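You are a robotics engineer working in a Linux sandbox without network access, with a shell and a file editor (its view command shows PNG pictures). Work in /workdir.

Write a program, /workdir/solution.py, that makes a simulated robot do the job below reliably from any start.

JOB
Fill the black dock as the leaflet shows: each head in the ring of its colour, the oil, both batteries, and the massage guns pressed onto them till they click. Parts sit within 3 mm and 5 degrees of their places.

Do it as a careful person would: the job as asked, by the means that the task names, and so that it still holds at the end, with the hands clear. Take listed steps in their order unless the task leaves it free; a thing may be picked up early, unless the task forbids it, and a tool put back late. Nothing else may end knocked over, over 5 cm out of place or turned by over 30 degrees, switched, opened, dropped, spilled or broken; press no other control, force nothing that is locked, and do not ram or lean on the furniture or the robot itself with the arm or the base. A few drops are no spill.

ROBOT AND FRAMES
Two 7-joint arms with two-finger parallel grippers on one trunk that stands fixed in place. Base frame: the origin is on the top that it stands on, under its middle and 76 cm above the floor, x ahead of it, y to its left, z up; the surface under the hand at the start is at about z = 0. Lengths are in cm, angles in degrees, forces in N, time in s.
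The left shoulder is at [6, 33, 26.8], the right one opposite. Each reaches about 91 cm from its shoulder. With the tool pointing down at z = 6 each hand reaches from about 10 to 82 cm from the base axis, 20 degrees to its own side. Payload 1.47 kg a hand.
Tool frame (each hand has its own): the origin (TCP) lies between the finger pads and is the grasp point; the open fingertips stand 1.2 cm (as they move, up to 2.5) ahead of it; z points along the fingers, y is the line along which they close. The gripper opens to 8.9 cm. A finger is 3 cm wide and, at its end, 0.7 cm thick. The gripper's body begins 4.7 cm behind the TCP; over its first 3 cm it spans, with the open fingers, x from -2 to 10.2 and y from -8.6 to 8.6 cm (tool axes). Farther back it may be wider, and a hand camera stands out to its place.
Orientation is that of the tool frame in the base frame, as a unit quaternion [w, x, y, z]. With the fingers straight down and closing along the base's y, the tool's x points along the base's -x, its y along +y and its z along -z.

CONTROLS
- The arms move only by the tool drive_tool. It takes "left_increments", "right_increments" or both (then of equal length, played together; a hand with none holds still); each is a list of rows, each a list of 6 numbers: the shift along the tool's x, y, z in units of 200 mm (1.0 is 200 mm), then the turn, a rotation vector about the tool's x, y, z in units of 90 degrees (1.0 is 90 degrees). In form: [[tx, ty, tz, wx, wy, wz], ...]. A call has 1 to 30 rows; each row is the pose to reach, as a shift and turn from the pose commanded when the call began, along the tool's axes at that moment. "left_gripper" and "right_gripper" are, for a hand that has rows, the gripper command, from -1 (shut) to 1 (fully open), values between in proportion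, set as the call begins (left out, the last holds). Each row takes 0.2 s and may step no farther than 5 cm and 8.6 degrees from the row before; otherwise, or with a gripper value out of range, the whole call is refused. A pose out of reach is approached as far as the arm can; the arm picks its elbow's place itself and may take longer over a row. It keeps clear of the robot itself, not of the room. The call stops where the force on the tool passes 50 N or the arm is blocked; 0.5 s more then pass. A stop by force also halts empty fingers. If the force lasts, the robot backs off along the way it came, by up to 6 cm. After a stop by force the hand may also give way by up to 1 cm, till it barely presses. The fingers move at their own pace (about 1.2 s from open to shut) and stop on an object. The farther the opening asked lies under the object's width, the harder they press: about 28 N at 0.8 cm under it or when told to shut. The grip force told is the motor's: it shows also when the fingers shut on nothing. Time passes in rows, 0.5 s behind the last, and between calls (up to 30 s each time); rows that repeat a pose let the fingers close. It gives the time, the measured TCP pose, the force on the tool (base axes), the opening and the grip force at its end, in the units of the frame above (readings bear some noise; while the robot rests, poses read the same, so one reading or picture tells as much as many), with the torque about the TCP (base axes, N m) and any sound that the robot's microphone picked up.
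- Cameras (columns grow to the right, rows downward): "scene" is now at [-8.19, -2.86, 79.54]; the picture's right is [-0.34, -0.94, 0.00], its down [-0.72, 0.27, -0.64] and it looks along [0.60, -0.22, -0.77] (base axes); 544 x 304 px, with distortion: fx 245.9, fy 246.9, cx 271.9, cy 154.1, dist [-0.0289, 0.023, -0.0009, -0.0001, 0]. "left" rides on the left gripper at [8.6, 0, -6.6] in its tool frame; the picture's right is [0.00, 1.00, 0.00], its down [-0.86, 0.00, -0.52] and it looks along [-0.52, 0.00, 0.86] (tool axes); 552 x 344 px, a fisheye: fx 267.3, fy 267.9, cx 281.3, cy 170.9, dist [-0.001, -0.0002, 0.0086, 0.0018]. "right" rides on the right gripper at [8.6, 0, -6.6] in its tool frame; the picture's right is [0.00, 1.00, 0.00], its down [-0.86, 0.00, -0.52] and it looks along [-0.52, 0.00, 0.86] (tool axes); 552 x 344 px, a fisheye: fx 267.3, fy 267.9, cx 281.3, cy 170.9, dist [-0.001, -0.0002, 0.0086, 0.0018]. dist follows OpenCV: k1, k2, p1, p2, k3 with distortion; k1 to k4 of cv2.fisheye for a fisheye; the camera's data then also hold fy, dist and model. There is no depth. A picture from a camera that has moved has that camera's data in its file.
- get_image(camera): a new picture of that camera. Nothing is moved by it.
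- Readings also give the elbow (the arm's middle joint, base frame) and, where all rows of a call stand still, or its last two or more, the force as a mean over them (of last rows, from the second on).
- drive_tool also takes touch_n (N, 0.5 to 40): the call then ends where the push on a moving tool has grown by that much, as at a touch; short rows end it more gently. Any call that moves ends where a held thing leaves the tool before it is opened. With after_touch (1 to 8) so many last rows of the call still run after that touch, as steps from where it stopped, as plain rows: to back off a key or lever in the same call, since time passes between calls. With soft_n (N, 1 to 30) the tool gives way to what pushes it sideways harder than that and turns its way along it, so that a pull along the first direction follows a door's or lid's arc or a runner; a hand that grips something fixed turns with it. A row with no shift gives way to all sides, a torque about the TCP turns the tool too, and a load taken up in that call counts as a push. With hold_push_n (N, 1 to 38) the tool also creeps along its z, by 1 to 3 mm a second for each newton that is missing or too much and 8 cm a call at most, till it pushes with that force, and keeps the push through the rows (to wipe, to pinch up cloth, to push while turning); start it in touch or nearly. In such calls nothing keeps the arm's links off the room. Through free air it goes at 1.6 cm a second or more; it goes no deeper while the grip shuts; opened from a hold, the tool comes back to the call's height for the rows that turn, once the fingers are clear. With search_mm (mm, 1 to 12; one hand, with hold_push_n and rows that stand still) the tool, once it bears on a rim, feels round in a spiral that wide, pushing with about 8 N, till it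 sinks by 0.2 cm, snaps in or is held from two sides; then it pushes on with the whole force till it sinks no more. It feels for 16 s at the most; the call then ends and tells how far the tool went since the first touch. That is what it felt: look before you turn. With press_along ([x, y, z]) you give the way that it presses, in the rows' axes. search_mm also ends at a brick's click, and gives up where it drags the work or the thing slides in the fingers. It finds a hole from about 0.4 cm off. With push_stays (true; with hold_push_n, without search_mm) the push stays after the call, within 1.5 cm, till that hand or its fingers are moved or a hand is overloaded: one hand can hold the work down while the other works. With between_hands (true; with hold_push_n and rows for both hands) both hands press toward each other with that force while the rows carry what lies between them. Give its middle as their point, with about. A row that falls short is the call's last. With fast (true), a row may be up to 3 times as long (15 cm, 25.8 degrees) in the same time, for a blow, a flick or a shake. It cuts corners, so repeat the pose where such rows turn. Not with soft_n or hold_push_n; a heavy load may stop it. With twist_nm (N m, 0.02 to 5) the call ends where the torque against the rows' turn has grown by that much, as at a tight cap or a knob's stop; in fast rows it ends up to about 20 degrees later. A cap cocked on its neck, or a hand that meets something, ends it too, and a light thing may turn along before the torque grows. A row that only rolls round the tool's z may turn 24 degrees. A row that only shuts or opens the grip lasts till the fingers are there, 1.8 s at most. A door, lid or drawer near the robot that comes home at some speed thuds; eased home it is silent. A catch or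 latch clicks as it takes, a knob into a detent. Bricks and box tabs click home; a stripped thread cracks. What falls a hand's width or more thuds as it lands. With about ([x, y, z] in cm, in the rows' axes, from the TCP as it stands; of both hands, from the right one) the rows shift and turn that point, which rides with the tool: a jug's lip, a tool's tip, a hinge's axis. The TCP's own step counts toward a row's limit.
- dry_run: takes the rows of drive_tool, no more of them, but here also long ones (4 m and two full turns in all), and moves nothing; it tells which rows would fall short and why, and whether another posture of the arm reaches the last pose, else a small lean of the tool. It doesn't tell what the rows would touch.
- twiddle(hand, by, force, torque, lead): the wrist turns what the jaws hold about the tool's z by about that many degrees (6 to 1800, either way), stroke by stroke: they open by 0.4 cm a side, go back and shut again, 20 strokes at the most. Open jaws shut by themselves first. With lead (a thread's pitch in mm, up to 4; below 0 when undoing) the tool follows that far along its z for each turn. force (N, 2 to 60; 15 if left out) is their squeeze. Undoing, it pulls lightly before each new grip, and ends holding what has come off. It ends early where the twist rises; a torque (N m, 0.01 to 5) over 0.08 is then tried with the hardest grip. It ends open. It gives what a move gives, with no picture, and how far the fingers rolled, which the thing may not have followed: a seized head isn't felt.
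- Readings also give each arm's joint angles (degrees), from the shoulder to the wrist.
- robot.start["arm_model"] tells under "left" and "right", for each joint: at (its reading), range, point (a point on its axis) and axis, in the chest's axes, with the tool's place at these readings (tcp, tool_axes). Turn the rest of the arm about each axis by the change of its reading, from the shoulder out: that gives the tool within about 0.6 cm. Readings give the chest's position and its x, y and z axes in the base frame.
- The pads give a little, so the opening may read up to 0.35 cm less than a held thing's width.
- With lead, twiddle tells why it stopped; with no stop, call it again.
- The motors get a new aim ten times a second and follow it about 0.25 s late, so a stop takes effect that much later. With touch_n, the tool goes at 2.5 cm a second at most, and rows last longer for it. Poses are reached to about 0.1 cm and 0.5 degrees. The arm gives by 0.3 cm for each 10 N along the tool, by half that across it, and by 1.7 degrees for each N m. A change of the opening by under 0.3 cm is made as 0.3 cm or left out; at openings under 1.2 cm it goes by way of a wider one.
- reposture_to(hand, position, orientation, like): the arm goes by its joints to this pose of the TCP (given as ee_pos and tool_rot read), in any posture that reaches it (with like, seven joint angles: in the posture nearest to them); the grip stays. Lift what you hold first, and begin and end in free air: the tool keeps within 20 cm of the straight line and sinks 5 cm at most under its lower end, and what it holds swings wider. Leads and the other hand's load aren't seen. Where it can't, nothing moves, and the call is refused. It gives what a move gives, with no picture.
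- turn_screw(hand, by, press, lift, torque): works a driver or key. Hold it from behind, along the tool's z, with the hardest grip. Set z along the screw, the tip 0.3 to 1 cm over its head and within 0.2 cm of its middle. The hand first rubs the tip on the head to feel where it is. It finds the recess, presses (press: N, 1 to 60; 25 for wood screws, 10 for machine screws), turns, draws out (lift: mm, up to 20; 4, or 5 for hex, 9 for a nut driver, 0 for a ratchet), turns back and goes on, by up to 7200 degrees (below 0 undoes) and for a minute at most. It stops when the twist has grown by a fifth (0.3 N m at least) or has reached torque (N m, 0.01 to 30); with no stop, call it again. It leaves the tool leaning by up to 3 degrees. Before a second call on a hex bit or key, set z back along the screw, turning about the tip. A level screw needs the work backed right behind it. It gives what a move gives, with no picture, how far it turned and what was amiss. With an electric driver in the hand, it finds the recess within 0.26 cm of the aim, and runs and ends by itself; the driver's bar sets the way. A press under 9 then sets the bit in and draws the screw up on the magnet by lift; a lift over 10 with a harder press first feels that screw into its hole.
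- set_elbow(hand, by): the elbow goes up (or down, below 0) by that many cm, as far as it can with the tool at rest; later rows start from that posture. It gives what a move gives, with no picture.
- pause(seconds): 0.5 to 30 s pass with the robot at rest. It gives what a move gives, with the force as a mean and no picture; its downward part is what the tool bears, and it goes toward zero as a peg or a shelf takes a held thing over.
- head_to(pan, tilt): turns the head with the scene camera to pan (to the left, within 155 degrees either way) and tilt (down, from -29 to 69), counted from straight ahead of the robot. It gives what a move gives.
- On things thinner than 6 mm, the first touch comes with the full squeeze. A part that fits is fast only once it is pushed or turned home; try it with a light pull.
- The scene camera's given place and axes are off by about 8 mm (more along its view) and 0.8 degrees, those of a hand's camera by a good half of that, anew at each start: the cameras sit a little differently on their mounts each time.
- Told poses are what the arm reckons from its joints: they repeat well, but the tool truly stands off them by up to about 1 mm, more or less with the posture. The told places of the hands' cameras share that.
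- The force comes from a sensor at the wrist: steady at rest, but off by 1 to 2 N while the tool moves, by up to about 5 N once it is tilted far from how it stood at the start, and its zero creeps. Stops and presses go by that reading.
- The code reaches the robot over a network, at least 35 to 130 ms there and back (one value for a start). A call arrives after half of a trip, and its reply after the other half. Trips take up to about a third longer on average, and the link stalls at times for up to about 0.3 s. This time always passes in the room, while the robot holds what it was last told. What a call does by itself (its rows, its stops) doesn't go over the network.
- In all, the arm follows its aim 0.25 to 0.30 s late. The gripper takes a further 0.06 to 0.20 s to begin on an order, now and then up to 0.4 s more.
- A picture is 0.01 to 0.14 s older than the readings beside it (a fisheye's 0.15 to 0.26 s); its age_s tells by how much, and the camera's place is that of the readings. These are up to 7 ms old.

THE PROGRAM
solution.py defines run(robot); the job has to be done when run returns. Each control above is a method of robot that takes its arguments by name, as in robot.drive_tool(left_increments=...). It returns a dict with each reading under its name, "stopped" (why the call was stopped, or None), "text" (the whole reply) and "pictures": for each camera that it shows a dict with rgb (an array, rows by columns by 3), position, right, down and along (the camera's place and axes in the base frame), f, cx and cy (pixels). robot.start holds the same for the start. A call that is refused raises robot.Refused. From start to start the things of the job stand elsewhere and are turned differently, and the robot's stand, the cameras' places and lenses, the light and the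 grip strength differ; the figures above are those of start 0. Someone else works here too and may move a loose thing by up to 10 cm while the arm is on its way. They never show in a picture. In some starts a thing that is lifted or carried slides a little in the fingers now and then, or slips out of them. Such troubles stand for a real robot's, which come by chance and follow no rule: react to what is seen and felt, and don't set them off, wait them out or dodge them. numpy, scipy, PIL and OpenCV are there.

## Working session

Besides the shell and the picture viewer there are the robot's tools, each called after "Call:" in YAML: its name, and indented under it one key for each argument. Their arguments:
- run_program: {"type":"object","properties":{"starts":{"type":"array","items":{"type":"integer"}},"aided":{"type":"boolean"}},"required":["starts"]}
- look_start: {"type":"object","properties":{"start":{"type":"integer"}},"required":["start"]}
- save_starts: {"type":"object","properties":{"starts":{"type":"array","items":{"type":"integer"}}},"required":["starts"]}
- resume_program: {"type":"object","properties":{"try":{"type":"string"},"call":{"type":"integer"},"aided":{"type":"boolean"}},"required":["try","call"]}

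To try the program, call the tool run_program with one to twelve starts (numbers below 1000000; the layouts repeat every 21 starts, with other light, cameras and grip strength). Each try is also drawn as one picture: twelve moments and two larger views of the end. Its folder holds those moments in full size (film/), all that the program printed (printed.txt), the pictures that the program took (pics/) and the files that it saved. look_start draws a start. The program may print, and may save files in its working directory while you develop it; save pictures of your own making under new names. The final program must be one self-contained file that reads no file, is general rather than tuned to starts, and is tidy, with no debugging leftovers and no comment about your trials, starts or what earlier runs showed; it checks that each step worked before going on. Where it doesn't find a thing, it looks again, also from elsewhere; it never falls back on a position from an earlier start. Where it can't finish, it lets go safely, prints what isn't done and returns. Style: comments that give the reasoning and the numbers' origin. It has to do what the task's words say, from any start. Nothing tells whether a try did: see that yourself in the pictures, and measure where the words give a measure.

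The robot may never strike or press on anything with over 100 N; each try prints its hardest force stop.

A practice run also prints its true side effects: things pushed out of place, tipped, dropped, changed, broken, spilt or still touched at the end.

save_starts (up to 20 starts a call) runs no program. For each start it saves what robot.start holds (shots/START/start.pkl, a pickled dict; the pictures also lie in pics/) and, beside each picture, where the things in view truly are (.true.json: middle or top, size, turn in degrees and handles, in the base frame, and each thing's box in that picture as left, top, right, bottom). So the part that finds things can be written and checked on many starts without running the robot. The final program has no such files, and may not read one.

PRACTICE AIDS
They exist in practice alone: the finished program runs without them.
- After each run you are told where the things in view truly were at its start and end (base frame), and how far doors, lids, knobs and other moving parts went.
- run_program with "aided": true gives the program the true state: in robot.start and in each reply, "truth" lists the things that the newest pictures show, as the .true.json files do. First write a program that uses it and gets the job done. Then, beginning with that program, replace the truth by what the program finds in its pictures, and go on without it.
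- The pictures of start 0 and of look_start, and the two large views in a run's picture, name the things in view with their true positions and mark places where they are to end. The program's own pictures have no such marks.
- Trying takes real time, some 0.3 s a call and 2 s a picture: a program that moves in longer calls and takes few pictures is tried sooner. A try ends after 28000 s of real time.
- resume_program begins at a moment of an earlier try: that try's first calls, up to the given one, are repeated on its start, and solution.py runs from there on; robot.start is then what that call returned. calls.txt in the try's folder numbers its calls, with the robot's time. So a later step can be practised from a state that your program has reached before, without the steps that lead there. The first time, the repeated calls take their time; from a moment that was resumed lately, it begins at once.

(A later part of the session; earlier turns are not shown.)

View /workdir/v/a.png

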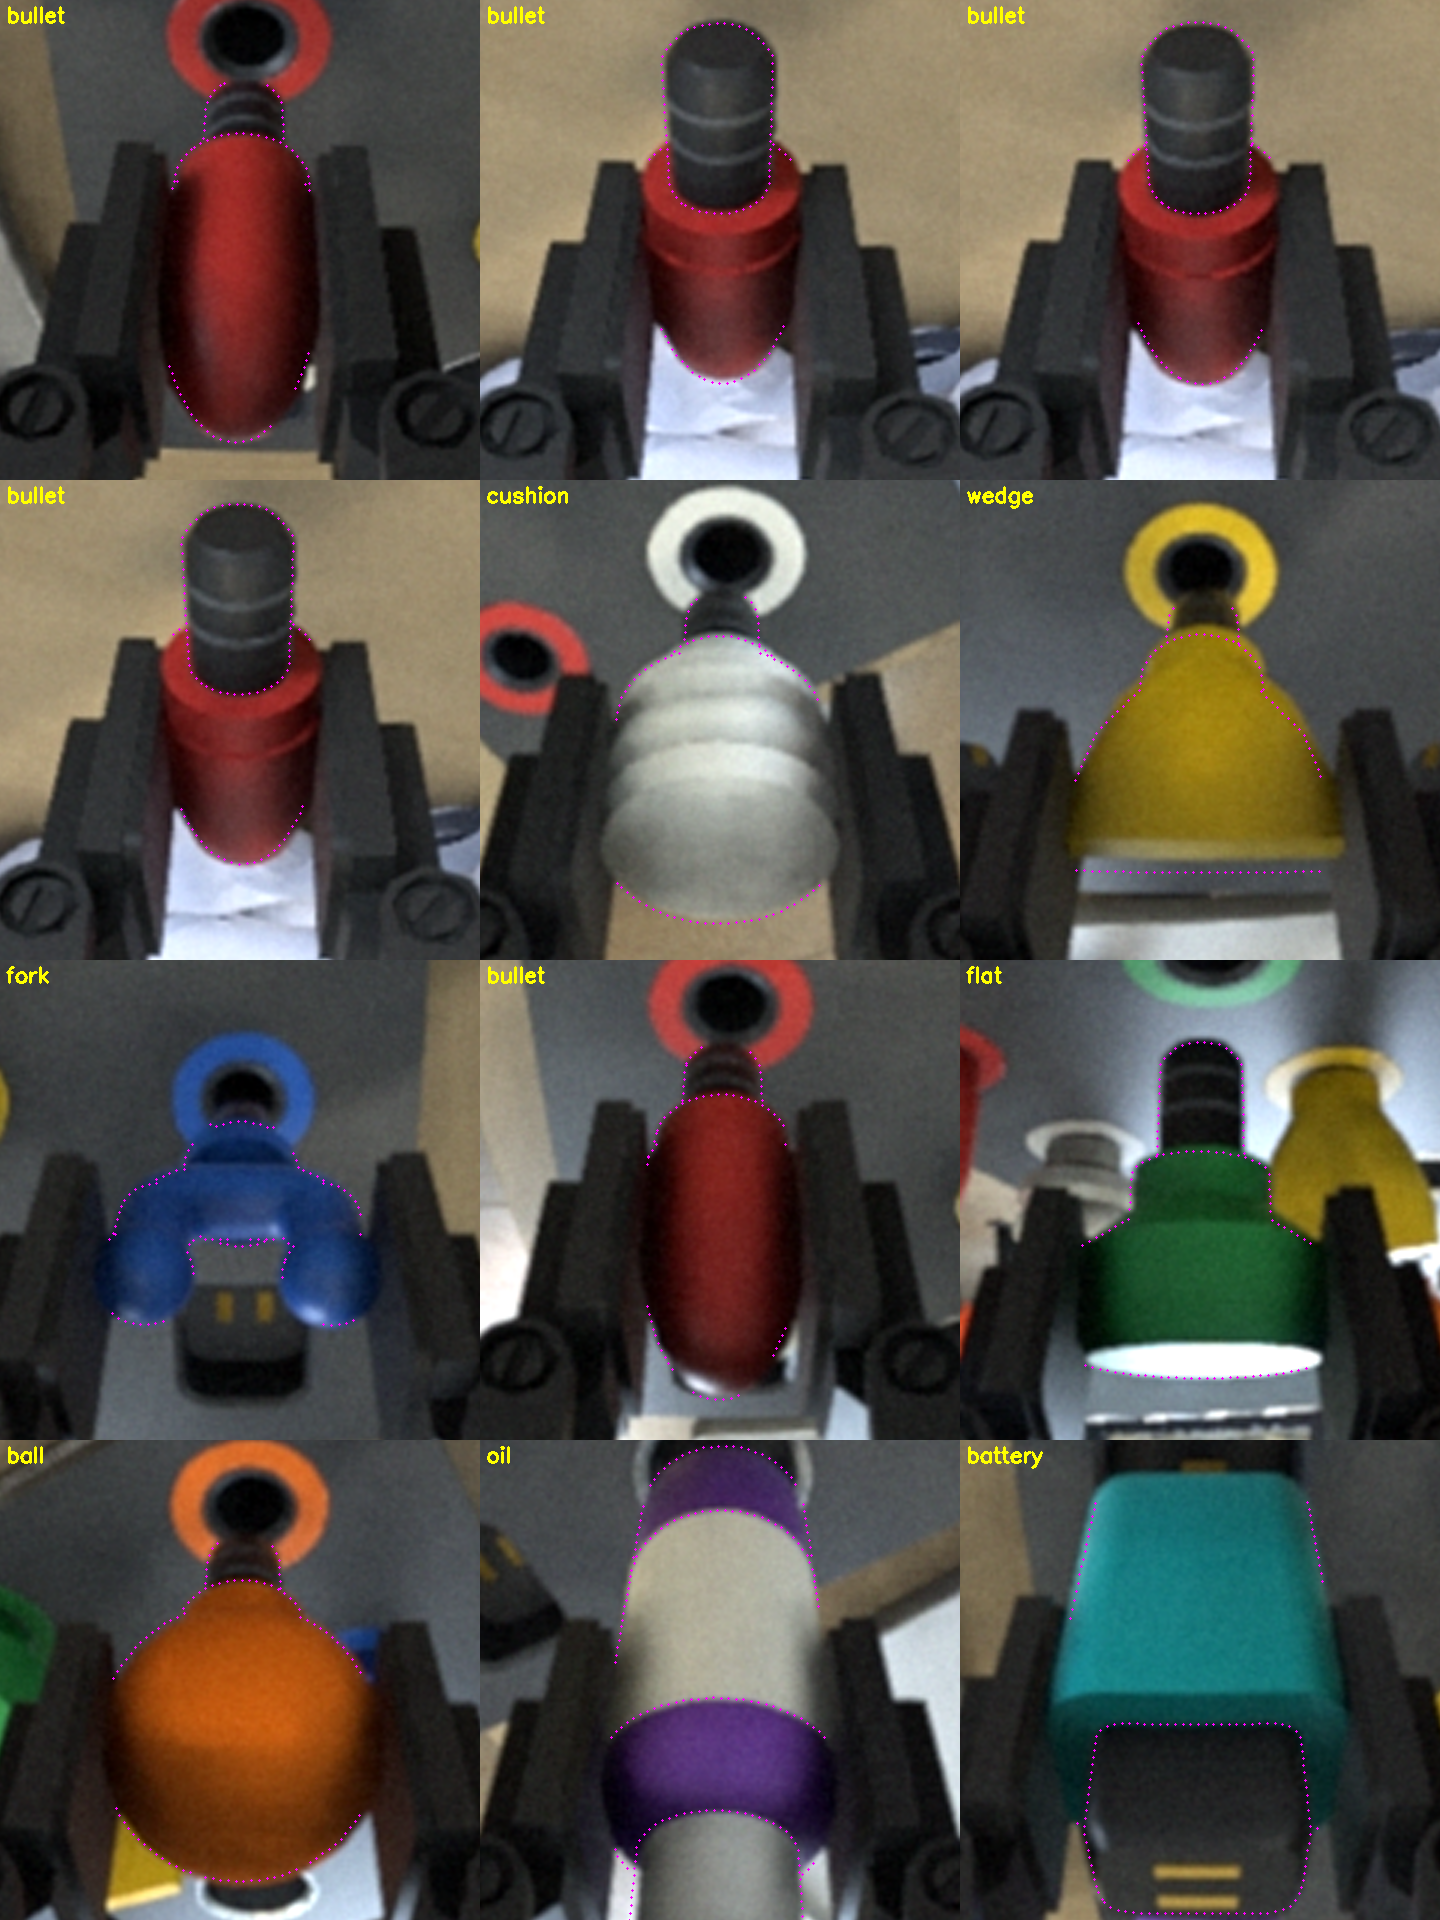

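```bash
cd /workdir; ls; wc -l src/*.py; ls runs | tail -20; cat tools/lg.sh; cat tools/build.sh; cat tools/wrap.py
```

```text
__pycache__
pics
runs
shots
solution.py
src
start0
tools
v
  139 src/a_geometry.py
  203 src/b_shapes.py
  292 src/c_arm.py
  409 src/d_vision.py
  174 src/e_world.py
  156 src/f_plan.py
  357 src/g_job.py
 1730 total
007_start5
008_start0
009_start0
010_start0
011_start0
012_start0
013_start0
014_start20
014_start23
014_start26
014_start35
014_start39
014_start7
015_start8
016_start0
016_start14
016_start16
016_start2
016_start5
016_start9
sed -e 's/drive_tool STOP stopped in row \([0-9]*\).*HEARD/stop r\1/' -e 's/ t[0-9]* r[0-9]*\]/]/' "$1" | grep -v "stop r.* None" | grep -v "\] \(put\|fetch\|recover\) " | cut -c1-${2:-260}
cd /workdir
if [ "$1" = final ]; then cat src/[a-z]_*.py > solution.py; else cat src/[a-z]_*.py tools/wrap.py > solution.py; fi
python -m py_compile solution.py && python -m pyflakes solution.py 2>/dev/null | head; wc -l solution.py


# ======================= development only =======================
import sys, pickle, time, traceback
np.set_printoptions(precision=2, suppress=True, linewidth=200)
NAME={'massage gun dock':'dock','massage oil bottle':'oil','gun battery':'battery','massage gun':'gun','massage gun dock leaflet':'leaflet'}
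def kind_of(n): return NAME.get(n) or ('tray' if n.endswith('parts tray') else n.split()[0] if n.endswith('massage head') else None)
DEV=dict(n=0,calls=0,job=None,t0=time.time(),truth=[])
def log(*a):
    j=DEV['job']; print('[c%d t%.0f r%.0f]'%(DEV['calls'],j.arm.readings['time'] if j else 0,time.time()-DEV['t0']),*a)
def terr(t,p=None):
    p=t.pose if p is None else p
    c=[u for u in DEV['truth'] if kind_of(u['name'])==t.kind]
    if not c: return ''
    ce=apply(p,t.shape.centre); u=min(c,key=lambda u:np.linalg.norm(np.array(u['centre'])-ce))
    return 'err%s y%.0f t%.0f/%s'%((ce-u['centre']).round(2),wrap(heading(p[:3,0])-u['yaw'],t.shape.period or 1e-9),angle_between(p[:3,2],Z),u.get('tilt'))
_call=Arm.call
def call(self,control,**kw):
    DEV['calls']+=1; q0=self.joints; r=_call(self,control,**kw)
    if control=='get_image': DEV['pic']=r['pictures'][self.side]; DEV['truth']=r.get('truth') or []
    if control=='set_elbow': log('   elbow',q0.round(),self.joints.round())
    if kw.get('search_mm'): log('   SEARCH',r['text'][:420].replace('\n',' '))
    if r.get('stopped') or r.get('heard'): log('  ',control,'STOP',r.get('stopped'),'HEARD',r.get('heard'),'F',self.reading('wrist_force'),'w',self.opening,self.tool[:3,3])
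    return r
Arm.call=call
_View=View.__init__
def vinit(self,picture,arm):
    _View(self,picture,arm); DEV['n']+=1; self.n=DEV['n']; w=DEV['job'].world
    pickle.dump(dict(pic=picture,truth=DEV['truth'],side=arm.side,tool=arm.tool,opening=arm.opening,joints=arm.joints,mount=arm.mount,load=arm.load.kind if arm.load else None,hold=arm.hold,
        things=[(t.kind,t.pose,t in w.dock.riders) for t in w.things],cluttered=w.cluttered,calls=DEV['calls']),open('p_%03d.pkl'%self.n,'wb'))
View.__init__=vinit
_judge=judge
def judge(thing,views,scene):
    s=_judge(thing,views,scene); f=sys._getframe(1).f_code.co_name
    if f=='check': DEV['chk'].append((thing,s,thing.pose))
    elif f!='trials': DEV.setdefault('j',[]).append('%.2f'%s[0])
    else: thing.best=max(getattr(thing,'best',0),s[0])
    return s
_check=World.check
def check(self,views,target):
    DEV['chk']=[]; before={t:t.pose for t in self.things}; _check(self,views,target)
    log(' check',[v.n for v in views],' | '.join('%s%s %.2f/%d d%.2f a%.1f %s'%('LOST ' if t not in self.things else '',t.kind,*s,np.linalg.norm(apply(p,t.shape.centre)-apply(before[t],t.shape.centre)),gap(p,before[t])[1],terr(t,p) if np.linalg.norm((t.centre-target)[:2])<1 or t.kind=='dock' or t not in self.things or len(views)>1 else '') for t,s,p in DEV['chk'] if s[1]))
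World.check=check
_search=World.search
def search(self,views,target,things):
    before=list(self.things)
    for t in things: t.best=0
    _search(self,views,target,things)
    log(' search',[v.n for v in views],np.round(target),'not:',' '.join('%s %.2f'%(t.kind,t.best) for t in things if t not in self.things),'hunches',np.round(self.hunches).tolist())
    for t in self.things:
        if t not in before and t in things: print('      found %s %.2f'%(t.kind,t.best),t.centre,'yaw %.0f tilt %.0f'%(heading(t.pose[:3,0]),t.tilt),terr(t),'RIDER' if t in self.dock.riders else '')
World.search=search
_mh=measure_hold
def measure_hold(view,scene):
    h=view.arm.hold; DEV['j']=[]; _mh(view,scene); a=view.arm; c=a.load.shape.centre
    log(' hold',view.n,a.load.kind,DEV['j'],'d',apply(a.hold,c)-apply(h,c),'rot',np.degrees(spin(a.hold@inverse(h))).round(1),'w%.2f'%a.opening,terr(a.load))
_feel=Arm.feel
def feel(self,goal,force,**kw):
    r=_feel(self,goal,force,**kw); log(' feel left %.2f'%r,'F',self.reading('wrist_force'),'off',self.tool[:3,3]-goal[:3,3]); return r
Arm.feel=feel
def desc(t): return '%s y%.0f l%.0f'%(t[:3,3].round(1),yaw_and_lean(t)[0],lean_of(t))
def traced(name):
    f=getattr(Job,name)
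    def g(self,*a,**k):
        x=''
        if name in('take','lower'): x='%s %s c%.2f'%(a[0].part.kind,desc(a[0].tool),a[0].clearance(self.rooms(self.arm,a[0].part).others))+(' SPOT' if name=='lower' and not a[1] else '')+' q%s'%self.arm.joints.round()
        if name in('fetch','press'): x=a[0]
        DEV['j']=[]; log(name,self.arm.side[0],x); r=f(self,*a,**k)
        if name=='calibrate': log(' mount',self.arm.mount[:3,3],np.degrees(spin(self.arm.mount)),DEV['j'],terr(self.world.dock))
        return r
    setattr(Job,name,g)
for n_ in 'calibrate get_bearings survey inspect fetch take put lower press recover go_home'.split(): traced(n_)
_drive=Arm.drive
def drive(self,path,opening=None,**o):
    r=_drive(self,path,opening,**o)
    if sys._getframe(1).f_code.co_name=='press': log('   press F',self.reading('wrist_force'),self.tool[:3,3])
    return r
Arm.drive=drive
_init=Job.__init__
def init(self,robot): _init(self,robot); DEV['job']=self
Job.__init__=init
_run=run
def run(robot):
    out=sys.stdout; sys.stdout=open('log.txt','w',buffering=1); DEV.update(n=0,calls=0,t0=time.time())
    try: _run(robot)
    except Exception: traceback.print_exc(file=sys.stdout); traceback.print_exc(file=out)
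    log('end'); sys.stdout.close(); sys.stdout=out
    L=open('log.txt').read().splitlines(); print('\n'.join([l for l in L if l.startswith('Looking')][:8]+L[-2:]))
```

```bash
cd /workdir; cat src/a_geometry.py src/b_shapes.py
```

```text
import collections
import contextlib
import copy
import functools
import heapq
import itertools

import cv2
import numpy as np
from scipy.spatial import ConvexHull, cKDTree
from scipy.spatial.transform import Rotation

# ---------------------------------------------------------------------------------------------
# Geometry. Lengths are in cm, angles in degrees, poses are 4 x 4 matrices.
# ---------------------------------------------------------------------------------------------

X, Y, Z = np.eye(3)


def unit(v):
    return v / (np.linalg.norm(v, axis=-1, keepdims=True) + 1e-12)


def pose(position=(0, 0, 0), axes=np.eye(3)):
    result = np.eye(4)
    result[:3, :3], result[:3, 3] = axes, position
    return result


def turn(axis, degrees):
    return pose(axes=Rotation.from_rotvec(axis * np.radians(degrees)).as_matrix())


def inverse(p):
    return pose(-p[:3, 3] @ p[:3, :3], p[:3, :3].T)


def apply(p, points):
    return points @ p[:3, :3].T + p[:3, 3]


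def apply_all(poses, point):
    return poses[:, :3, :3] @ point + poses[:, :3, 3]


def spin(p):
    """A pose's turn as a rotation vector, in radians."""
    return Rotation.from_matrix(p[:3, :3]).as_rotvec()


def angle_between(a, b):
    return np.degrees(np.arccos(np.clip(unit(a) @ unit(b), -1, 1)))


def heading(v):
    return np.degrees(np.arctan2(v[1], v[0]))


def wrap(degrees, period=360):
    return (degrees + period / 2) % period - period / 2


def gap(a, b):
    """The distance and the angle between two poses."""
    cosine = (np.trace(a[:3, :3].T @ b[:3, :3]) - 1) / 2
    return np.linalg.norm(a[:3, 3] - b[:3, 3]), np.degrees(np.arccos(np.clip(cosine, -1, 1)))


class Solid:
    """A convex piece of one colour, kept as its corners and as the planes of its faces."""

    def __init__(self, colour, corners):
        hull = ConvexHull(corners)
        self.colour = colour
        self.corners = hull.points[hull.vertices]
        self.triangles = hull.points[hull.simplices]
        self.normals = hull.equations[:, :3]
        self.planes = np.unique(hull.equations.round(4), axis=0)
        self.centre = (self.corners.min(0) + self.corners.max(0)) / 2
        self.radius = np.linalg.norm(self.corners - self.centre, axis=1).max()

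    def distance(self, points):
        """How far points lie outside (below 0: inside); off a corner it errs on the near side."""
        return (points @ self.planes[:, :3].T + self.planes[:, 3]).max(1)

    def entry(self, eye, rays):
        """How far from the eye each ray enters the piece (inf: it passes by)."""
        depth = np.full(len(rays), np.inf)
        to_centre = self.centre - eye
        near = np.flatnonzero(to_centre @ to_centre - (rays @ to_centre) ** 2 < self.radius ** 2)
        if len(near):
            slope = rays[near] @ self.planes[:, :3].T + 1e-12
            reach = -(self.planes[:, :3] @ eye + self.planes[:, 3]) / slope
            first = np.where(slope < 0, reach, 0).max(1)
            last = np.where(slope > 0, reach, np.inf).min(1)
            depth[near] = np.where(first < last, first, np.inf)
        return depth

    def sample(self, spacing):
        """Points about that far apart on the surface, and their normals."""
        points, normals = [], []
        for (a, b, c), normal in zip(self.triangles, self.normals):
            count = int(max(np.linalg.norm(b - a), np.linalg.norm(c - a)) / spacing * 2) + 2
            u, v = (np.mgrid[:count, :count].reshape(2, -1, 1) + 0.3) / count
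            points.append((a + u * (b - a) + v * (c - a))[(u + v)[:, 0] < 1])
            normals.append(np.tile(normal, (len(points[-1]), 1)))
        points, normals = np.vstack(points), np.vstack(normals)
        cells = np.c_[np.floor(points / spacing), np.round(0.8 * normals)]
        keep = np.unique(cells, axis=0, return_index=True)[1]
        return points[keep], normals[keep]


def section(z, width, depth, corner=None):
    """A level outline about the z axis: an ellipse, or a rectangle with rounded corners."""
    a = np.radians(np.arange(28) * 360 / 28 + 180 / 28)
    c, s = np.cos(a), np.sin(a)
    if corner is None:
        return np.c_[width / 2 * c, depth / 2 * s, np.full(28, z)] * [1.004, 1.004, 1]
    return np.c_[np.sign(c) * (width / 2 - corner) + corner * c,
                 np.sign(s) * (depth / 2 - corner) + corner * s, np.full(28, z)]


def loft(colour, sections, at=np.eye(4)):
    return Solid(colour, apply(at, np.vstack([section(*s) for s in sections])))


def lathe(colour, profile, at=np.eye(4)):
    """A turned piece from (height, radius) pairs."""
    return loft(colour, [(z, 2 * r, 2 * r) for z, r in profile], at)


def egg(z, radius, half_height, start=-80):
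    """The profile of an ellipsoid, from the latitude start to its top."""
    a = np.radians(np.linspace(start, 84, 10))
    return list(zip(z + half_height * np.sin(a), radius * np.cos(a)))


def block(colour, xs, ys, zs):
    return Solid(colour, np.array(list(itertools.product(xs, ys, zs)), float))


# ---------------------------------------------------------------------------------------------
# The things of the job, as measured from pictures and by touch. Each has its origin under its
# middle (a gun: under its handle) and its z upward when it stands as it does in the dock.
# ---------------------------------------------------------------------------------------------

class Shape:
    """Convex pieces, and points spread evenly over their outer surface.

    key: the colour by which it is sought. period: the turn about z after which it looks the
    same (0: it is round). rests: the ways it can lie besides standing, as turns from upright.
    yaws: the turns at which it is sought, if not all.
    """

    def __init__(self, solids, key=None, period=360, rests=(), spacing=0.4, yaws=None):
        self.solids, self.key, self.period, self.yaws = solids, key, period, yaws
        self.rests = [np.eye(4)] + [turn(*rest) for rest in rests]
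        self.corners = np.vstack([solid.corners for solid in solids])
        self.centre = (self.corners.min(0) + self.corners.max(0)) / 2
        self.radius = np.linalg.norm(self.corners - self.centre, axis=1).max()
        self.height = self.corners[:, 2].max()
        self.spacing = spacing

    def skin(self):
        """Points on the outer surface, their normals and their colours."""
        points, normals, colours = [], [], []
        for solid in self.solids:
            p, n = solid.sample(self.spacing)
            bare = np.ones(len(p), bool)
            for other in self.solids:
                if other is not solid:
                    bare &= other.distance(p + 0.01 * n) > 0
            points.append(p[bare])
            normals.append(n[bare])
            colours += [solid.colour] * bare.sum()
        return np.vstack(points), np.vstack(normals), np.array(colours)

    def marks(self):
        """Some 200 points of the skin. Small patches and the key colour count for more."""
        colours = self.skin[2]
        groups = [np.flatnonzero(colours == colour) for colour in sorted(set(colours) - {''})]
        shares = np.array([len(group) ** 0.5 for group in groups])
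        key = sorted(set(colours) - {''}).index(self.key)
        shares[key] = max(shares[key], 0.4 * shares.sum())
        draw = np.random.default_rng(0)
        keep = np.hstack([draw.permutation(group)[:int(200 * share / shares.sum())]
                          for group, share in zip(groups, shares)])
        return [values[keep] for values in self.skin]

    def halo(self):
        """Some 200 points outside the shape's hull, at various distances, and their normals."""
        hull = Solid('', np.vstack([solid.corners for solid in self.solids if solid.colour]))
        points, normals = hull.sample(self.spacing)
        flanks = 1 + 9 * (abs(normals[:, 2]) < 0.7)     # they make the outline as seen from above
        keep = np.random.default_rng(0).choice(len(points), 200, p=flanks / flanks.sum())
        away = np.linspace(0.5, 4, 200)[:, None] * self.spacing
        return points[keep] + away * normals[keep], normals[keep]


def head(colour, crown, period=0, rests=((Y, 90), (Y, 180))):
    """All heads share a black stem and a collar of their own colour."""
    stem = lathe('black', [(0, 0.55), (0.2, 0.7), (2.2, 0.7)])
    collar = lathe(colour, [(2.2, 1.1), (3.0, 1.1)])
    return Shape([stem, collar] + crown, colour, period, rests)


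def rod(colour, start, end, radius):
    sphere = lathe(colour, egg(0, radius, radius)).corners
    return Solid(colour, np.r_[sphere + start, sphere + end])


def fork_crown():
    crown = [rod('blue', (-0.95, 0, 3.4), (0.95, 0, 3.4), 0.62)]
    for side in (-1, 1):
        crown += [rod('blue', (side * 0.95, 0, 3.4), (side * 1.43, 0, 4.0), 0.62),
                  rod('blue', (side * 1.43, 0, 4.0), (side * 1.43, 0, 5.7), 0.63),
                  lathe('blue', egg(5.75, 0.76, 0.76), pose((side * 1.43, 0, 0)))]
    return crown


BARREL_HEIGHT = 8.6
BARREL = pose((0, 0, BARREL_HEIGHT)) @ turn(X, 90)      # its z runs toward the nose, the gun's -y
BATTERY_SHOULDER = 5.5

SHAPES = {
    'cushion': head('white', [lathe('white', [(3.0, 1.3), (3.3, 1.7), (3.95, 1.7), (4.25, 1.4)]),
                              lathe('white', [(4.15, 1.4), (4.45, 1.7), (5.15, 1.7), (5.45, 1.4)]),
                              lathe('white', [(5.35, 1.4), (5.65, 1.65), (5.95, 1.65), (6.15, 1.45)])]),
    'wedge': head('yellow', [loft('yellow', [(2.9, 2.1, 2.1), (4.0, 3.55, 2.2), (5.3, 4.06, 1.22),
                                             (6.4, 4.24, 0.36, 0.15)])], 180, [(X, 88)]),
    'fork': head('blue', fork_crown(), 180, [(X, 95)]),
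    'bullet': head('red', [lathe('red', egg(3.46, 1.2, 3.42, -10))], rests=[(Y, 82)]),
    'flat': head('green', [lathe('green', [(3.0, 1.1), (3.6, 1.89), (5.05, 1.89), (5.15, 1.82)])]),
    'ball': head('orange', [lathe('orange', egg(4.8, 2.09, 2.09, -62) + egg(4.8, 2.09, 2.09, -54))],
                 rests=[(Y, 72)]),
    'oil': Shape([lathe('purple', [(0, 1.6), (0.1, 1.7), (2.55, 1.7)]),
                  lathe('white', [(2.55, 1.7), (7.1, 1.7)]),
                  lathe('purple', [(7.1, 1.7), (7.5, 1.66), (8.2, 1.38), (8.4, 0.8)]),
                  lathe('white', [(8.4, 1.05), (9.95, 1.05)])], 'purple', 0, [(Y, 90)]),
    'battery': Shape([loft('teal', [(0, 3.4, 4.0, 0.85), (BATTERY_SHOULDER, 3.4, 4.0, 0.85)]),
                      loft('black', [(BATTERY_SHOULDER, 2.18, 2.76, 0.4), (7.0, 2.18, 2.76, 0.4),
                                     (7.2, 2.0, 2.56, 0.4)]),
                      block('', (-0.7, 0.7), (-0.8, 0.8), (7.2, 7.22))], 'teal', 180, [(X, 90), (Y, 90)]),
    'gun': Shape([loft('black', [(0, 3.42, 4.06, 0.95), (4.3, 3.28, 3.7, 0.95)]),
                  loft('black', [(4.3, 3.28, 3.7, 0.95), (7.6, 3.42, 4.06, 0.95)]),
                  lathe('grey', [(-5.2, 2.4), (-5.1, 2.5), (1.25, 2.5)], BARREL),
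                  lathe('teal', [(1.25, 2.5), (1.7, 2.5)], BARREL),
                  lathe('grey', [(1.7, 2.5), (3.1, 2.5), (4.05, 2.17), (4.75, 1.47)], BARREL),
                  lathe('steel', [(4.75, 1.02), (6.15, 1.02)], BARREL),
                  lathe('black', [(-5.23, 1.5), (-5.2, 1.5)], BARREL)],
                 'teal', 360, [(Y, 90), (Y, -90), (X, -90)], 0.5),
}

# The dock's places in the leaflet's order. All holes end 0.8 cm over the table. In these poses
# the fork and the wedge lie along their row and the guns' noses point at the heads.
DOCK_TOP = 2.8
HOLE_FLOOR = 0.8
RINGS = {'cushion': (7.5, -1.4), 'wedge': (0, -1.4), 'fork': (-7.5, -1.4),
         'bullet': (7.5, -7.2), 'flat': (0, -7.2), 'ball': (-7.5, -7.2)}
WELL = (0, 6.0)
POCKETS = [(7.5, 6.0), (-7.5, 6.0)]
PLACES = ([(kind, pose((*xy, HOLE_FLOOR))) for kind, xy in [*RINGS.items(), ('oil', WELL)]]
          + [('battery', pose((*xy, HOLE_FLOOR))) for xy in POCKETS]
          + [('gun', pose((*xy, HOLE_FLOOR + BATTERY_SHOULDER))) for xy in POCKETS])


def dock_solids():
    """The slab, with rings and holes laid on it as thin discs. A blank colour may look any way."""
    solids = [block('slate', (-11.8, 11.8), (-10, 10), (0, DOCK_TOP))]
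    rings = [(SHAPES[kind].key, xy, 1.68, 1.0) for kind, xy in RINGS.items()]
    for colour, xy, outer, inner in rings + [('', WELL, 2.1, 1.85)]:
        at = pose((*xy, DOCK_TOP))
        solids += [lathe(colour, [(0, outer), (0.02, outer)], at),
                   lathe('black', [(0, inner), (0.04, inner)], at)]
    return solids + [loft('', [(0, 4.1, 4.7, 1), (0.02, 4.1, 4.7, 1)], pose((*xy, DOCK_TOP)))
                     for xy in POCKETS]


def tray_solids():
    """The floor, a peg for a gun, three sockets for heads on the side far from the robot, the rim."""
    solids = [loft('tray', [(0, 27.2, 17.7, 1.2), (0.4, 27.2, 17.7, 1.2)]),
              block('tray', (-2.1, 2.1), (3, 5), (0, 1.9))]
    solids += [lathe('tray', [(0, 1.15), (1.9, 1.15)], pose((x, -4.7, 0))) for x in (-8, 0, 8)]
    for side in (-1, 1):
        solids += [block('tray', (-12.8, 12.8), (side * 8.4, side * 8.85), (0, 1.3)),
                   block('tray', (side * 13.15, side * 13.6), (-8.1, 8.1), (0, 1.3))]
    return solids


def leaflet_solids():
    """A board that leans back on a strut. It is told by how its foot stands out against the table."""
    board = [Solid(colour, np.array([(x, y, z) for x in (-21, 21) for y, z in outline]))
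             for colour, outline in (('paper', ((-9.65, 0), (-6.7, 5), (-6.7, 0))),
                                     ('', ((-6.7, 0), (-6.7, 5), (6.2, 26.5), (9.65, 0))))]
    return board + [block('table', (-23, 23), (-12.5, -8), (0, 0.02)),
                    block('', (-24, 24), (-13.5, -7), (0, 0.01))]


SHAPES['dock'] = Shape(dock_solids(), 'slate', spacing=0.6)
SHAPES['tray'] = Shape(tray_solids(), 'tray', 180, spacing=0.8)
SHAPES['leaflet'] = Shape(leaflet_solids(), 'paper', spacing=1.0, yaws=range(50, 131, 5))     # it faces the work


class Thing:
    def __init__(self, kind, where, shape=None):
        self.kind, self.pose, self.shape = kind, where, shape or SHAPES[kind]
        self.riders = []            # the things that go along when this one is moved

    def move_to(self, where):
        for rider in self.riders:
            rider.pose = where @ inverse(self.pose) @ rider.pose
        self.pose = where

    @property
    def centre(self):
        return apply(self.pose, self.shape.centre)

    @property
    def tilt(self):
        return angle_between(self.pose[:3, 2], Z)

    @property
    def points(self):
        return apply(self.pose, self.shape.skin[0])

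    def distance(self, points):
        local = apply(inverse(self.pose), points)
        return np.min([solid.distance(local) for solid in self.shape.solids], axis=0)


def floor_under(points, scene):
    """The height of what a part would stand on at these points."""
    floors = np.zeros(len(points))
    for thing in scene:
        if thing.kind in ('tray', 'dock'):
            base = thing.shape.solids[0]
            inside = base.distance(apply(inverse(thing.pose), points) * (1, 1, 0) + base.centre) < 0
            floors[inside] = base.corners[:, 2].max()
    return floors
```

```bash
cd /workdir; cat src/c_arm.py
```

```text
# ---------------------------------------------------------------------------------------------
# The arms: kinematics, the room that they take up, and moves.
# ---------------------------------------------------------------------------------------------

# The joints of an arm stretched upward, from its shoulder (robot.start["arm_model"]). They turn
# about z and y by turns; the left arm counts its z joints the other way round.
SHOULDERS = {'left': np.array([6, 33, 26.79]), 'right': np.array([6, -33, 26.79])}
JOINT_SIGNS = {'left': np.array([-1, 1, -1, 1, -1, 1, -1]), 'right': np.ones(7)}
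JOINT_POINTS = np.array([(0, 0, 0), (0, 0, 0), (0, 0, 29.3), (5.25, 0, 29.3), (-2.5, 0, 63.55),
                         (-2.5, 0, 63.55), (-10.1, 0, 73.25)])
JOINT_AXES = np.array([Z, Y, Z, Y, Z, Y, Z])
STRETCHED_TOOL = pose((-10.1, 0, 88.24)) @ turn(Z, 180)
# The joints' ranges less 8 degrees: at a limit the robot swings its elbow to make up for it.
# The elbow (joint 4) is straight at 23 degrees, and is kept well bent.
JOINT_LOW = np.array([-167, -108, -167, 45, -167, -87, -167])
JOINT_HIGH = np.array([167, 110, 167, 165, 167, 140, 167])
# The links' housings as chains of spheres: joint that carries them, radius, line of centres.
HOUSINGS = [(1, 5.0, [(0, 9, 4), (0, 8, 12), (0, 0, 14), (0, 0, 20)]),
            (2, 4.8, [(0, 0, 20), (4, 0, 29), (5.25, -6, 29.3)]),
            (3, 4.6, [(5.25, -10, 29.3), (-1.5, -9, 41), (-2.5, 0, 42), (-2.5, 0, 48)]),
            (4, 4.2, [(-2.5, 0, 48), (-2.5, -4, 63)]),
            (5, 4.3, [(-2.5, 0, 63.5), (-10.1, 0, 64), (-10.1, 0, 72)])]
SPHERES = [(joint, radius, point) for joint, radius, line in HOUSINGS
           for a, b in zip(line, line[1:]) for point in np.linspace(a, b, 4)]
SPHERE_JOINTS, SPHERE_RADII, SPHERE_CENTRES = map(np.array, zip(*SPHERES))

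FULL_OPENING = 8.9
DOWN = turn(Y, 180)


def link_poses(side, joints):
    angles = np.radians(joints) * JOINT_SIGNS[side]
    steps = np.tile(np.eye(4), (7, 1, 1))
    steps[:, :3, :3] = Rotation.from_rotvec(JOINT_AXES * angles[:, None]).as_matrix()
    steps[:, :3, 3] = JOINT_POINTS - np.einsum('nij,nj->ni', steps[:, :3, :3], JOINT_POINTS)
    steps[0, :3, 3] += SHOULDERS[side]
    return np.array(list(itertools.accumulate(steps, np.matmul)))


def housings(side, joints):
    links = link_poses(side, joints)[SPHERE_JOINTS]
    return np.einsum('nij,nj->ni', links[:, :3, :3], SPHERE_CENTRES) + links[:, :3, 3]


def follow(side, joints, path):
    """The joint angles along a path, or None if the arm cannot go it.

    The robot takes the least joint motion that does each step, so the same is done here.
    """
    postures = []
    for goal in path:
        for _ in range(6):
            links = link_poses(side, joints)
            tool = links[-1] @ STRETCHED_TOOL
            error = np.r_[(goal[:3, 3] - tool[:3, 3]) / 100, spin(goal @ inverse(tool))]
            if np.abs(error).max() < 2e-3:
                break
            axes = np.einsum('nij,nj->ni', links[:, :3, :3], JOINT_AXES)
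            points = np.einsum('nij,nj->ni', links[:, :3, :3], JOINT_POINTS) + links[:, :3, 3]
            jacobian = np.c_[np.cross(axes, tool[:3, 3] - points) / 100, axes].T * JOINT_SIGNS[side]
            step = jacobian.T @ np.linalg.solve(jacobian @ jacobian.T + 1e-5 * np.eye(6), error)
            joints = joints + np.degrees(step)
        else:
            return None
        if (joints < JOINT_LOW).any() or (joints > JOINT_HIGH).any():
            return None
        postures.append(joints)
    return postures


def fingertip(opening):
    """How far the fingertips stand ahead of the TCP: they swing on links 5.5 cm long."""
    return np.sqrt(5.5 ** 2 - (opening / 2 - 0.9) ** 2) - 3.0


@functools.lru_cache(None)
def gripper(tenths):
    """The gripper in the tool frame, opened by so many tenths of a cm."""
    inner, tip = tenths / 20, fingertip(tenths / 10)
    solids = [block('robot', (-2.5, 2.5), (-5.2, 5.2), (-9, -4.7)),
              block('robot', (-3.8, 3.8), (-5.2, 5.2), (-15, -7)),
              block('robot', (-6, -3), (-1.8, 1.8), (-12, -8)),
              block('robot', (3.8, 8), (-1.5, 1.5), (-13, -9.5)),
              block('robot', (7.5, 11.5), (-1.6, 1.6), (-10.5, -6.4))]
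    fingers = []
    for side in (-1, 1):
        for half_width, outline in (
                (1.6, [(0, 0), (0.75, 0), (1.4, -1.3), (1.4, -4), (0, -4)]),
                (1.3, [(0, -3.9), (1.6, -3.3), (4.9, -7), (4.9, -8.5), (-1, -7)])):
            fingers.append(Solid('robot', np.array([(x, side * (inner + y), tip + z)
                                                    for x in (-half_width, half_width)
                                                    for y, z in outline])))
    return Shape(fingers), Shape(solids, spacing=1.0)


def gripper_points(opening):
    return np.vstack([shape.skin[0] for shape in gripper(round(opening * 10))])


def hand_pose(position, yaw, lean=(0, 0, 0)):
    """A tool that points down, turned by yaw (180: its camera away from the robot), then leant."""
    leaning = Rotation.from_rotvec(lean, degrees=True).as_matrix()
    return pose(position, leaning) @ turn(Z, yaw) @ DOWN


def yaw_and_lean(tool):
    lean = unit(np.cross(-Z, tool[:3, 2])) * angle_between(-Z, tool[:3, 2])
    return heading(Rotation.from_rotvec(-lean, degrees=True).apply(-tool[:3, 0])), lean


def shifted(p, by):
    return pose(by) @ p


def glide(start, goal, long_way=False, step=2.8):
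    """Poses from start to goal, easing in and out.

    The fastest step is 1.5 times the mean one, so that rows keep under 5 cm and 8.6 degrees.
    """
    (yaw0, lean0), (yaw1, lean1) = yaw_and_lean(start), yaw_and_lean(goal)
    swing = wrap(yaw1 - yaw0)
    swing -= 360 * np.sign(swing) * long_way
    shift = goal[:3, 3] - start[:3, 3]
    count = int(max(np.linalg.norm(shift) / step,
                    (abs(swing) + np.linalg.norm(lean1 - lean0)) / 5.4)) + 2
    t = np.arange(1, count + 1) / count
    return [hand_pose(start[:3, 3] + s * shift, yaw0 + s * swing, lean0 + s * (lean1 - lean0))
            for s in t * t * (3 - 2 * t)]


class Room:
    """Tells how far the robot keeps from the table, a set of things and loose points."""

    FAR = 3.0

    def __init__(self, things, points):
        self.things = things
        clouds = [thing.points for thing in things] + [points]
        self.owners = np.repeat(np.arange(len(clouds)), [len(cloud) for cloud in clouds])
        self.tree = cKDTree(np.vstack(clouds))

    def clearance(self, points):
        distance, nearest = self.tree.query(points, distance_upper_bound=self.FAR)
        least = min(distance.min(), points[:, 2].min(), self.FAR)
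        # Close to a thing its skin's points are too far apart to tell, so its faces are asked.
        owners = self.owners[nearest[distance < 1]]
        for owner in np.unique(owners[owners < len(self.things)]):
            least = min(least, self.things[owner].distance(points[distance < 1][owners == owner]).min())
        return least

    def arm_clearance(self, side, joints):
        centres = housings(side, joints)
        distance = self.tree.query(centres, distance_upper_bound=10)[0]
        return (np.minimum(distance, centres[:, 2]) - SPHERE_RADII).min()


class Setback(Exception):
    """A step did not work; the robot looks again and tries anew."""


class Arm:
    # Where an arm waits: over its own side, high enough to clear the leaflet (26.5 cm) even
    # where reposture_to sinks by 5 cm, and with the elbow up.
    HOMES = {'left': ((45, 40, 36), (-10, -15, 0, 112, 0, 84, -10)),
             'right': ((48, -48, 36), (-20, -5, 0, 102, 0, 83, -20))}

    def __init__(self, robot, side, readings):
        self.robot, self.side, self.readings = robot, side, readings
        self.home = hand_pose(self.HOMES[side][0], 180)
        self.mount = np.eye(4)      # the camera's true pose from its told one
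        self.calibrated = False
        self.load = None            # the Thing in the fingers
        self.hold = None            # its pose in the tool frame
        self.width = None           # the opening at which the fingers met it

    def bulk_at_home(self):
        centres = housings(self.side, np.array(self.HOMES[self.side][1]))
        return np.vstack([apply(self.home, gripper_points(FULL_OPENING)[::10])]
                         + [centres + np.outer(SPHERE_RADII, way) for way in (X, -X, Y, -Y, -Z)])

    def reading(self, name):
        return np.array(self.readings[f'{self.side}_{name}'], float)

    @property
    def tool(self):
        w, x, y, z = self.reading('tool_rot')
        return pose(self.reading('ee_pos'), Rotation.from_quat([x, y, z, w]).as_matrix())

    @property
    def joints(self):
        return self.reading('joint angles')

    @property
    def opening(self):
        return float(np.clip(self.reading('width'), 0, FULL_OPENING))

    def call(self, control, **arguments):
        reply = getattr(self.robot, control)(**arguments)
        self.readings.update(reply)
        return reply

    def drive(self, path, opening=None, **options):
        """Send the tool along poses. Returns the last reply, which tells of any stop."""
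        if opening is not None:
            options[f'{self.side}_gripper'] = float(np.clip(2 * opening / FULL_OPENING - 1, -1, 1))
        base = self.tool
        for first in range(0, len(path), 30):
            steps = [inverse(base) @ p for p in path[first:first + 30]]
            rows = [[*(step[:3, 3] / 20).tolist(), *(spin(step) / (np.pi / 2)).tolist()]
                    for step in steps]
            reply = self.call('drive_tool', **{f'{self.side}_increments': rows}, **options)
            if reply['stopped']:
                break
            base = base @ steps[-1]
        return reply

    def go(self, path, opening=None):
        """Go through free air. The last pose is repeated till the arm has caught up with it."""
        stopped = self.drive(path + [path[-1]] * 2, opening)['stopped']
        if stopped:
            raise Setback(stopped)
        if gap(self.tool, path[-1])[0] > 1:
            raise Setback(f'the {self.side} arm fell short of a pose')

    def move(self, goal, opening=None):
        self.go(glide(self.tool, goal), opening)

    def feel(self, goal, force, step=0.5):
        """Go straight toward goal till something is met. Returns how much of the way is left."""
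        start = self.tool
        count = int(gap(start, goal)[0] / step) + 1
        self.drive([pose(p, goal[:3, :3]) for p in
                    np.linspace(start[:3, 3], goal[:3, 3], count + 1)[1:]] + [goal], touch_n=force)
        return (goal[:3, 3] - self.tool[:3, 3]) @ unit(goal[:3, 3] - start[:3, 3])

    def feel_for_hole(self, force):
        """Presses the load down on the rim that it has met, and feels round till it sinks in."""
        self.drive([self.tool] * 3, hold_push_n=force, search_mm=4, press_along=(-self.tool[2, :3]).tolist())

    def set_fingers(self, opening):
        self.drive([self.tool] * 2, opening)

    def raise_elbow(self):
        """Round trips of the hand let the elbow sag to one side, which shows in the third joint."""
        if abs(self.joints[2]) > 25:
            with contextlib.suppress(self.robot.Refused):
                self.call('set_elbow', hand=self.side, by=30)

    def unfold(self):
        """Rise and go home by the joints, which also puts the elbow back up."""
        position, joints = self.HOMES[self.side]
        self.drive(glide(self.tool, shifted(self.tool, Z * max(position[2] - self.tool[2, 3], 0))),
                   None if self.load else FULL_OPENING)
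        x, y, z, w = Rotation.from_matrix(self.home[:3, :3]).as_quat().tolist()
        self.call('reposture_to', hand=self.side, position=list(position), orientation=[w, x, y, z],
                  like=list(joints))

    def reaches(self, tool):
        """A quick first test: the wrist, 24.7 cm behind the TCP, gets 69 cm from the shoulder."""
        return np.linalg.norm(apply(tool, -24.7 * Z) - SHOULDERS[self.side]) < 69

    def route(self, onward, room, opening, load=None, start=None):
        """A way up, across as low as is clear, and down, from which the poses onward can be gone.

        load: points of a carried thing in the tool frame. start: a pose and posture to begin at.
        Returns the way and the posture at the end of onward, or None.
        """
        (tool, joints), goal = start or (self.tool, self.joints), onward[0]
        points = gripper_points(opening)[::5]
        if load is not None:
            points = np.vstack([points, load[::3]])
        # Where the hand starts or ends close to something, it must at least come no closer.
        least = min([0.7] + [room.clearance(apply(p, points)) for p in (tool, goal)]) - 0.2
        lowest = max(tool[2, 3], goal[2, 3])
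        for long_way in (False, True):
            for height in lowest + np.arange(0, max(38 - lowest, 1), 2):
                up, over = (shifted(p, Z * (height - p[2, 3])) for p in (tool, goal))
                across = glide(up, over, long_way)
                if any(room.clearance(apply(p, points)) < 1.5 for p in across):
                    continue
                path = ((glide(tool, up) if height > tool[2, 3] else []) + across
                        + (glide(over, goal) if height > goal[2, 3] else []))
                postures = follow(self.side, joints, path + onward)
                if postures is None:
                    break
                if (all(room.arm_clearance(self.side, q) > 1 for q in postures)
                        and all(room.clearance(apply(p, points)) > least for p in path)):
                    return path, postures[-1]
        return None
```

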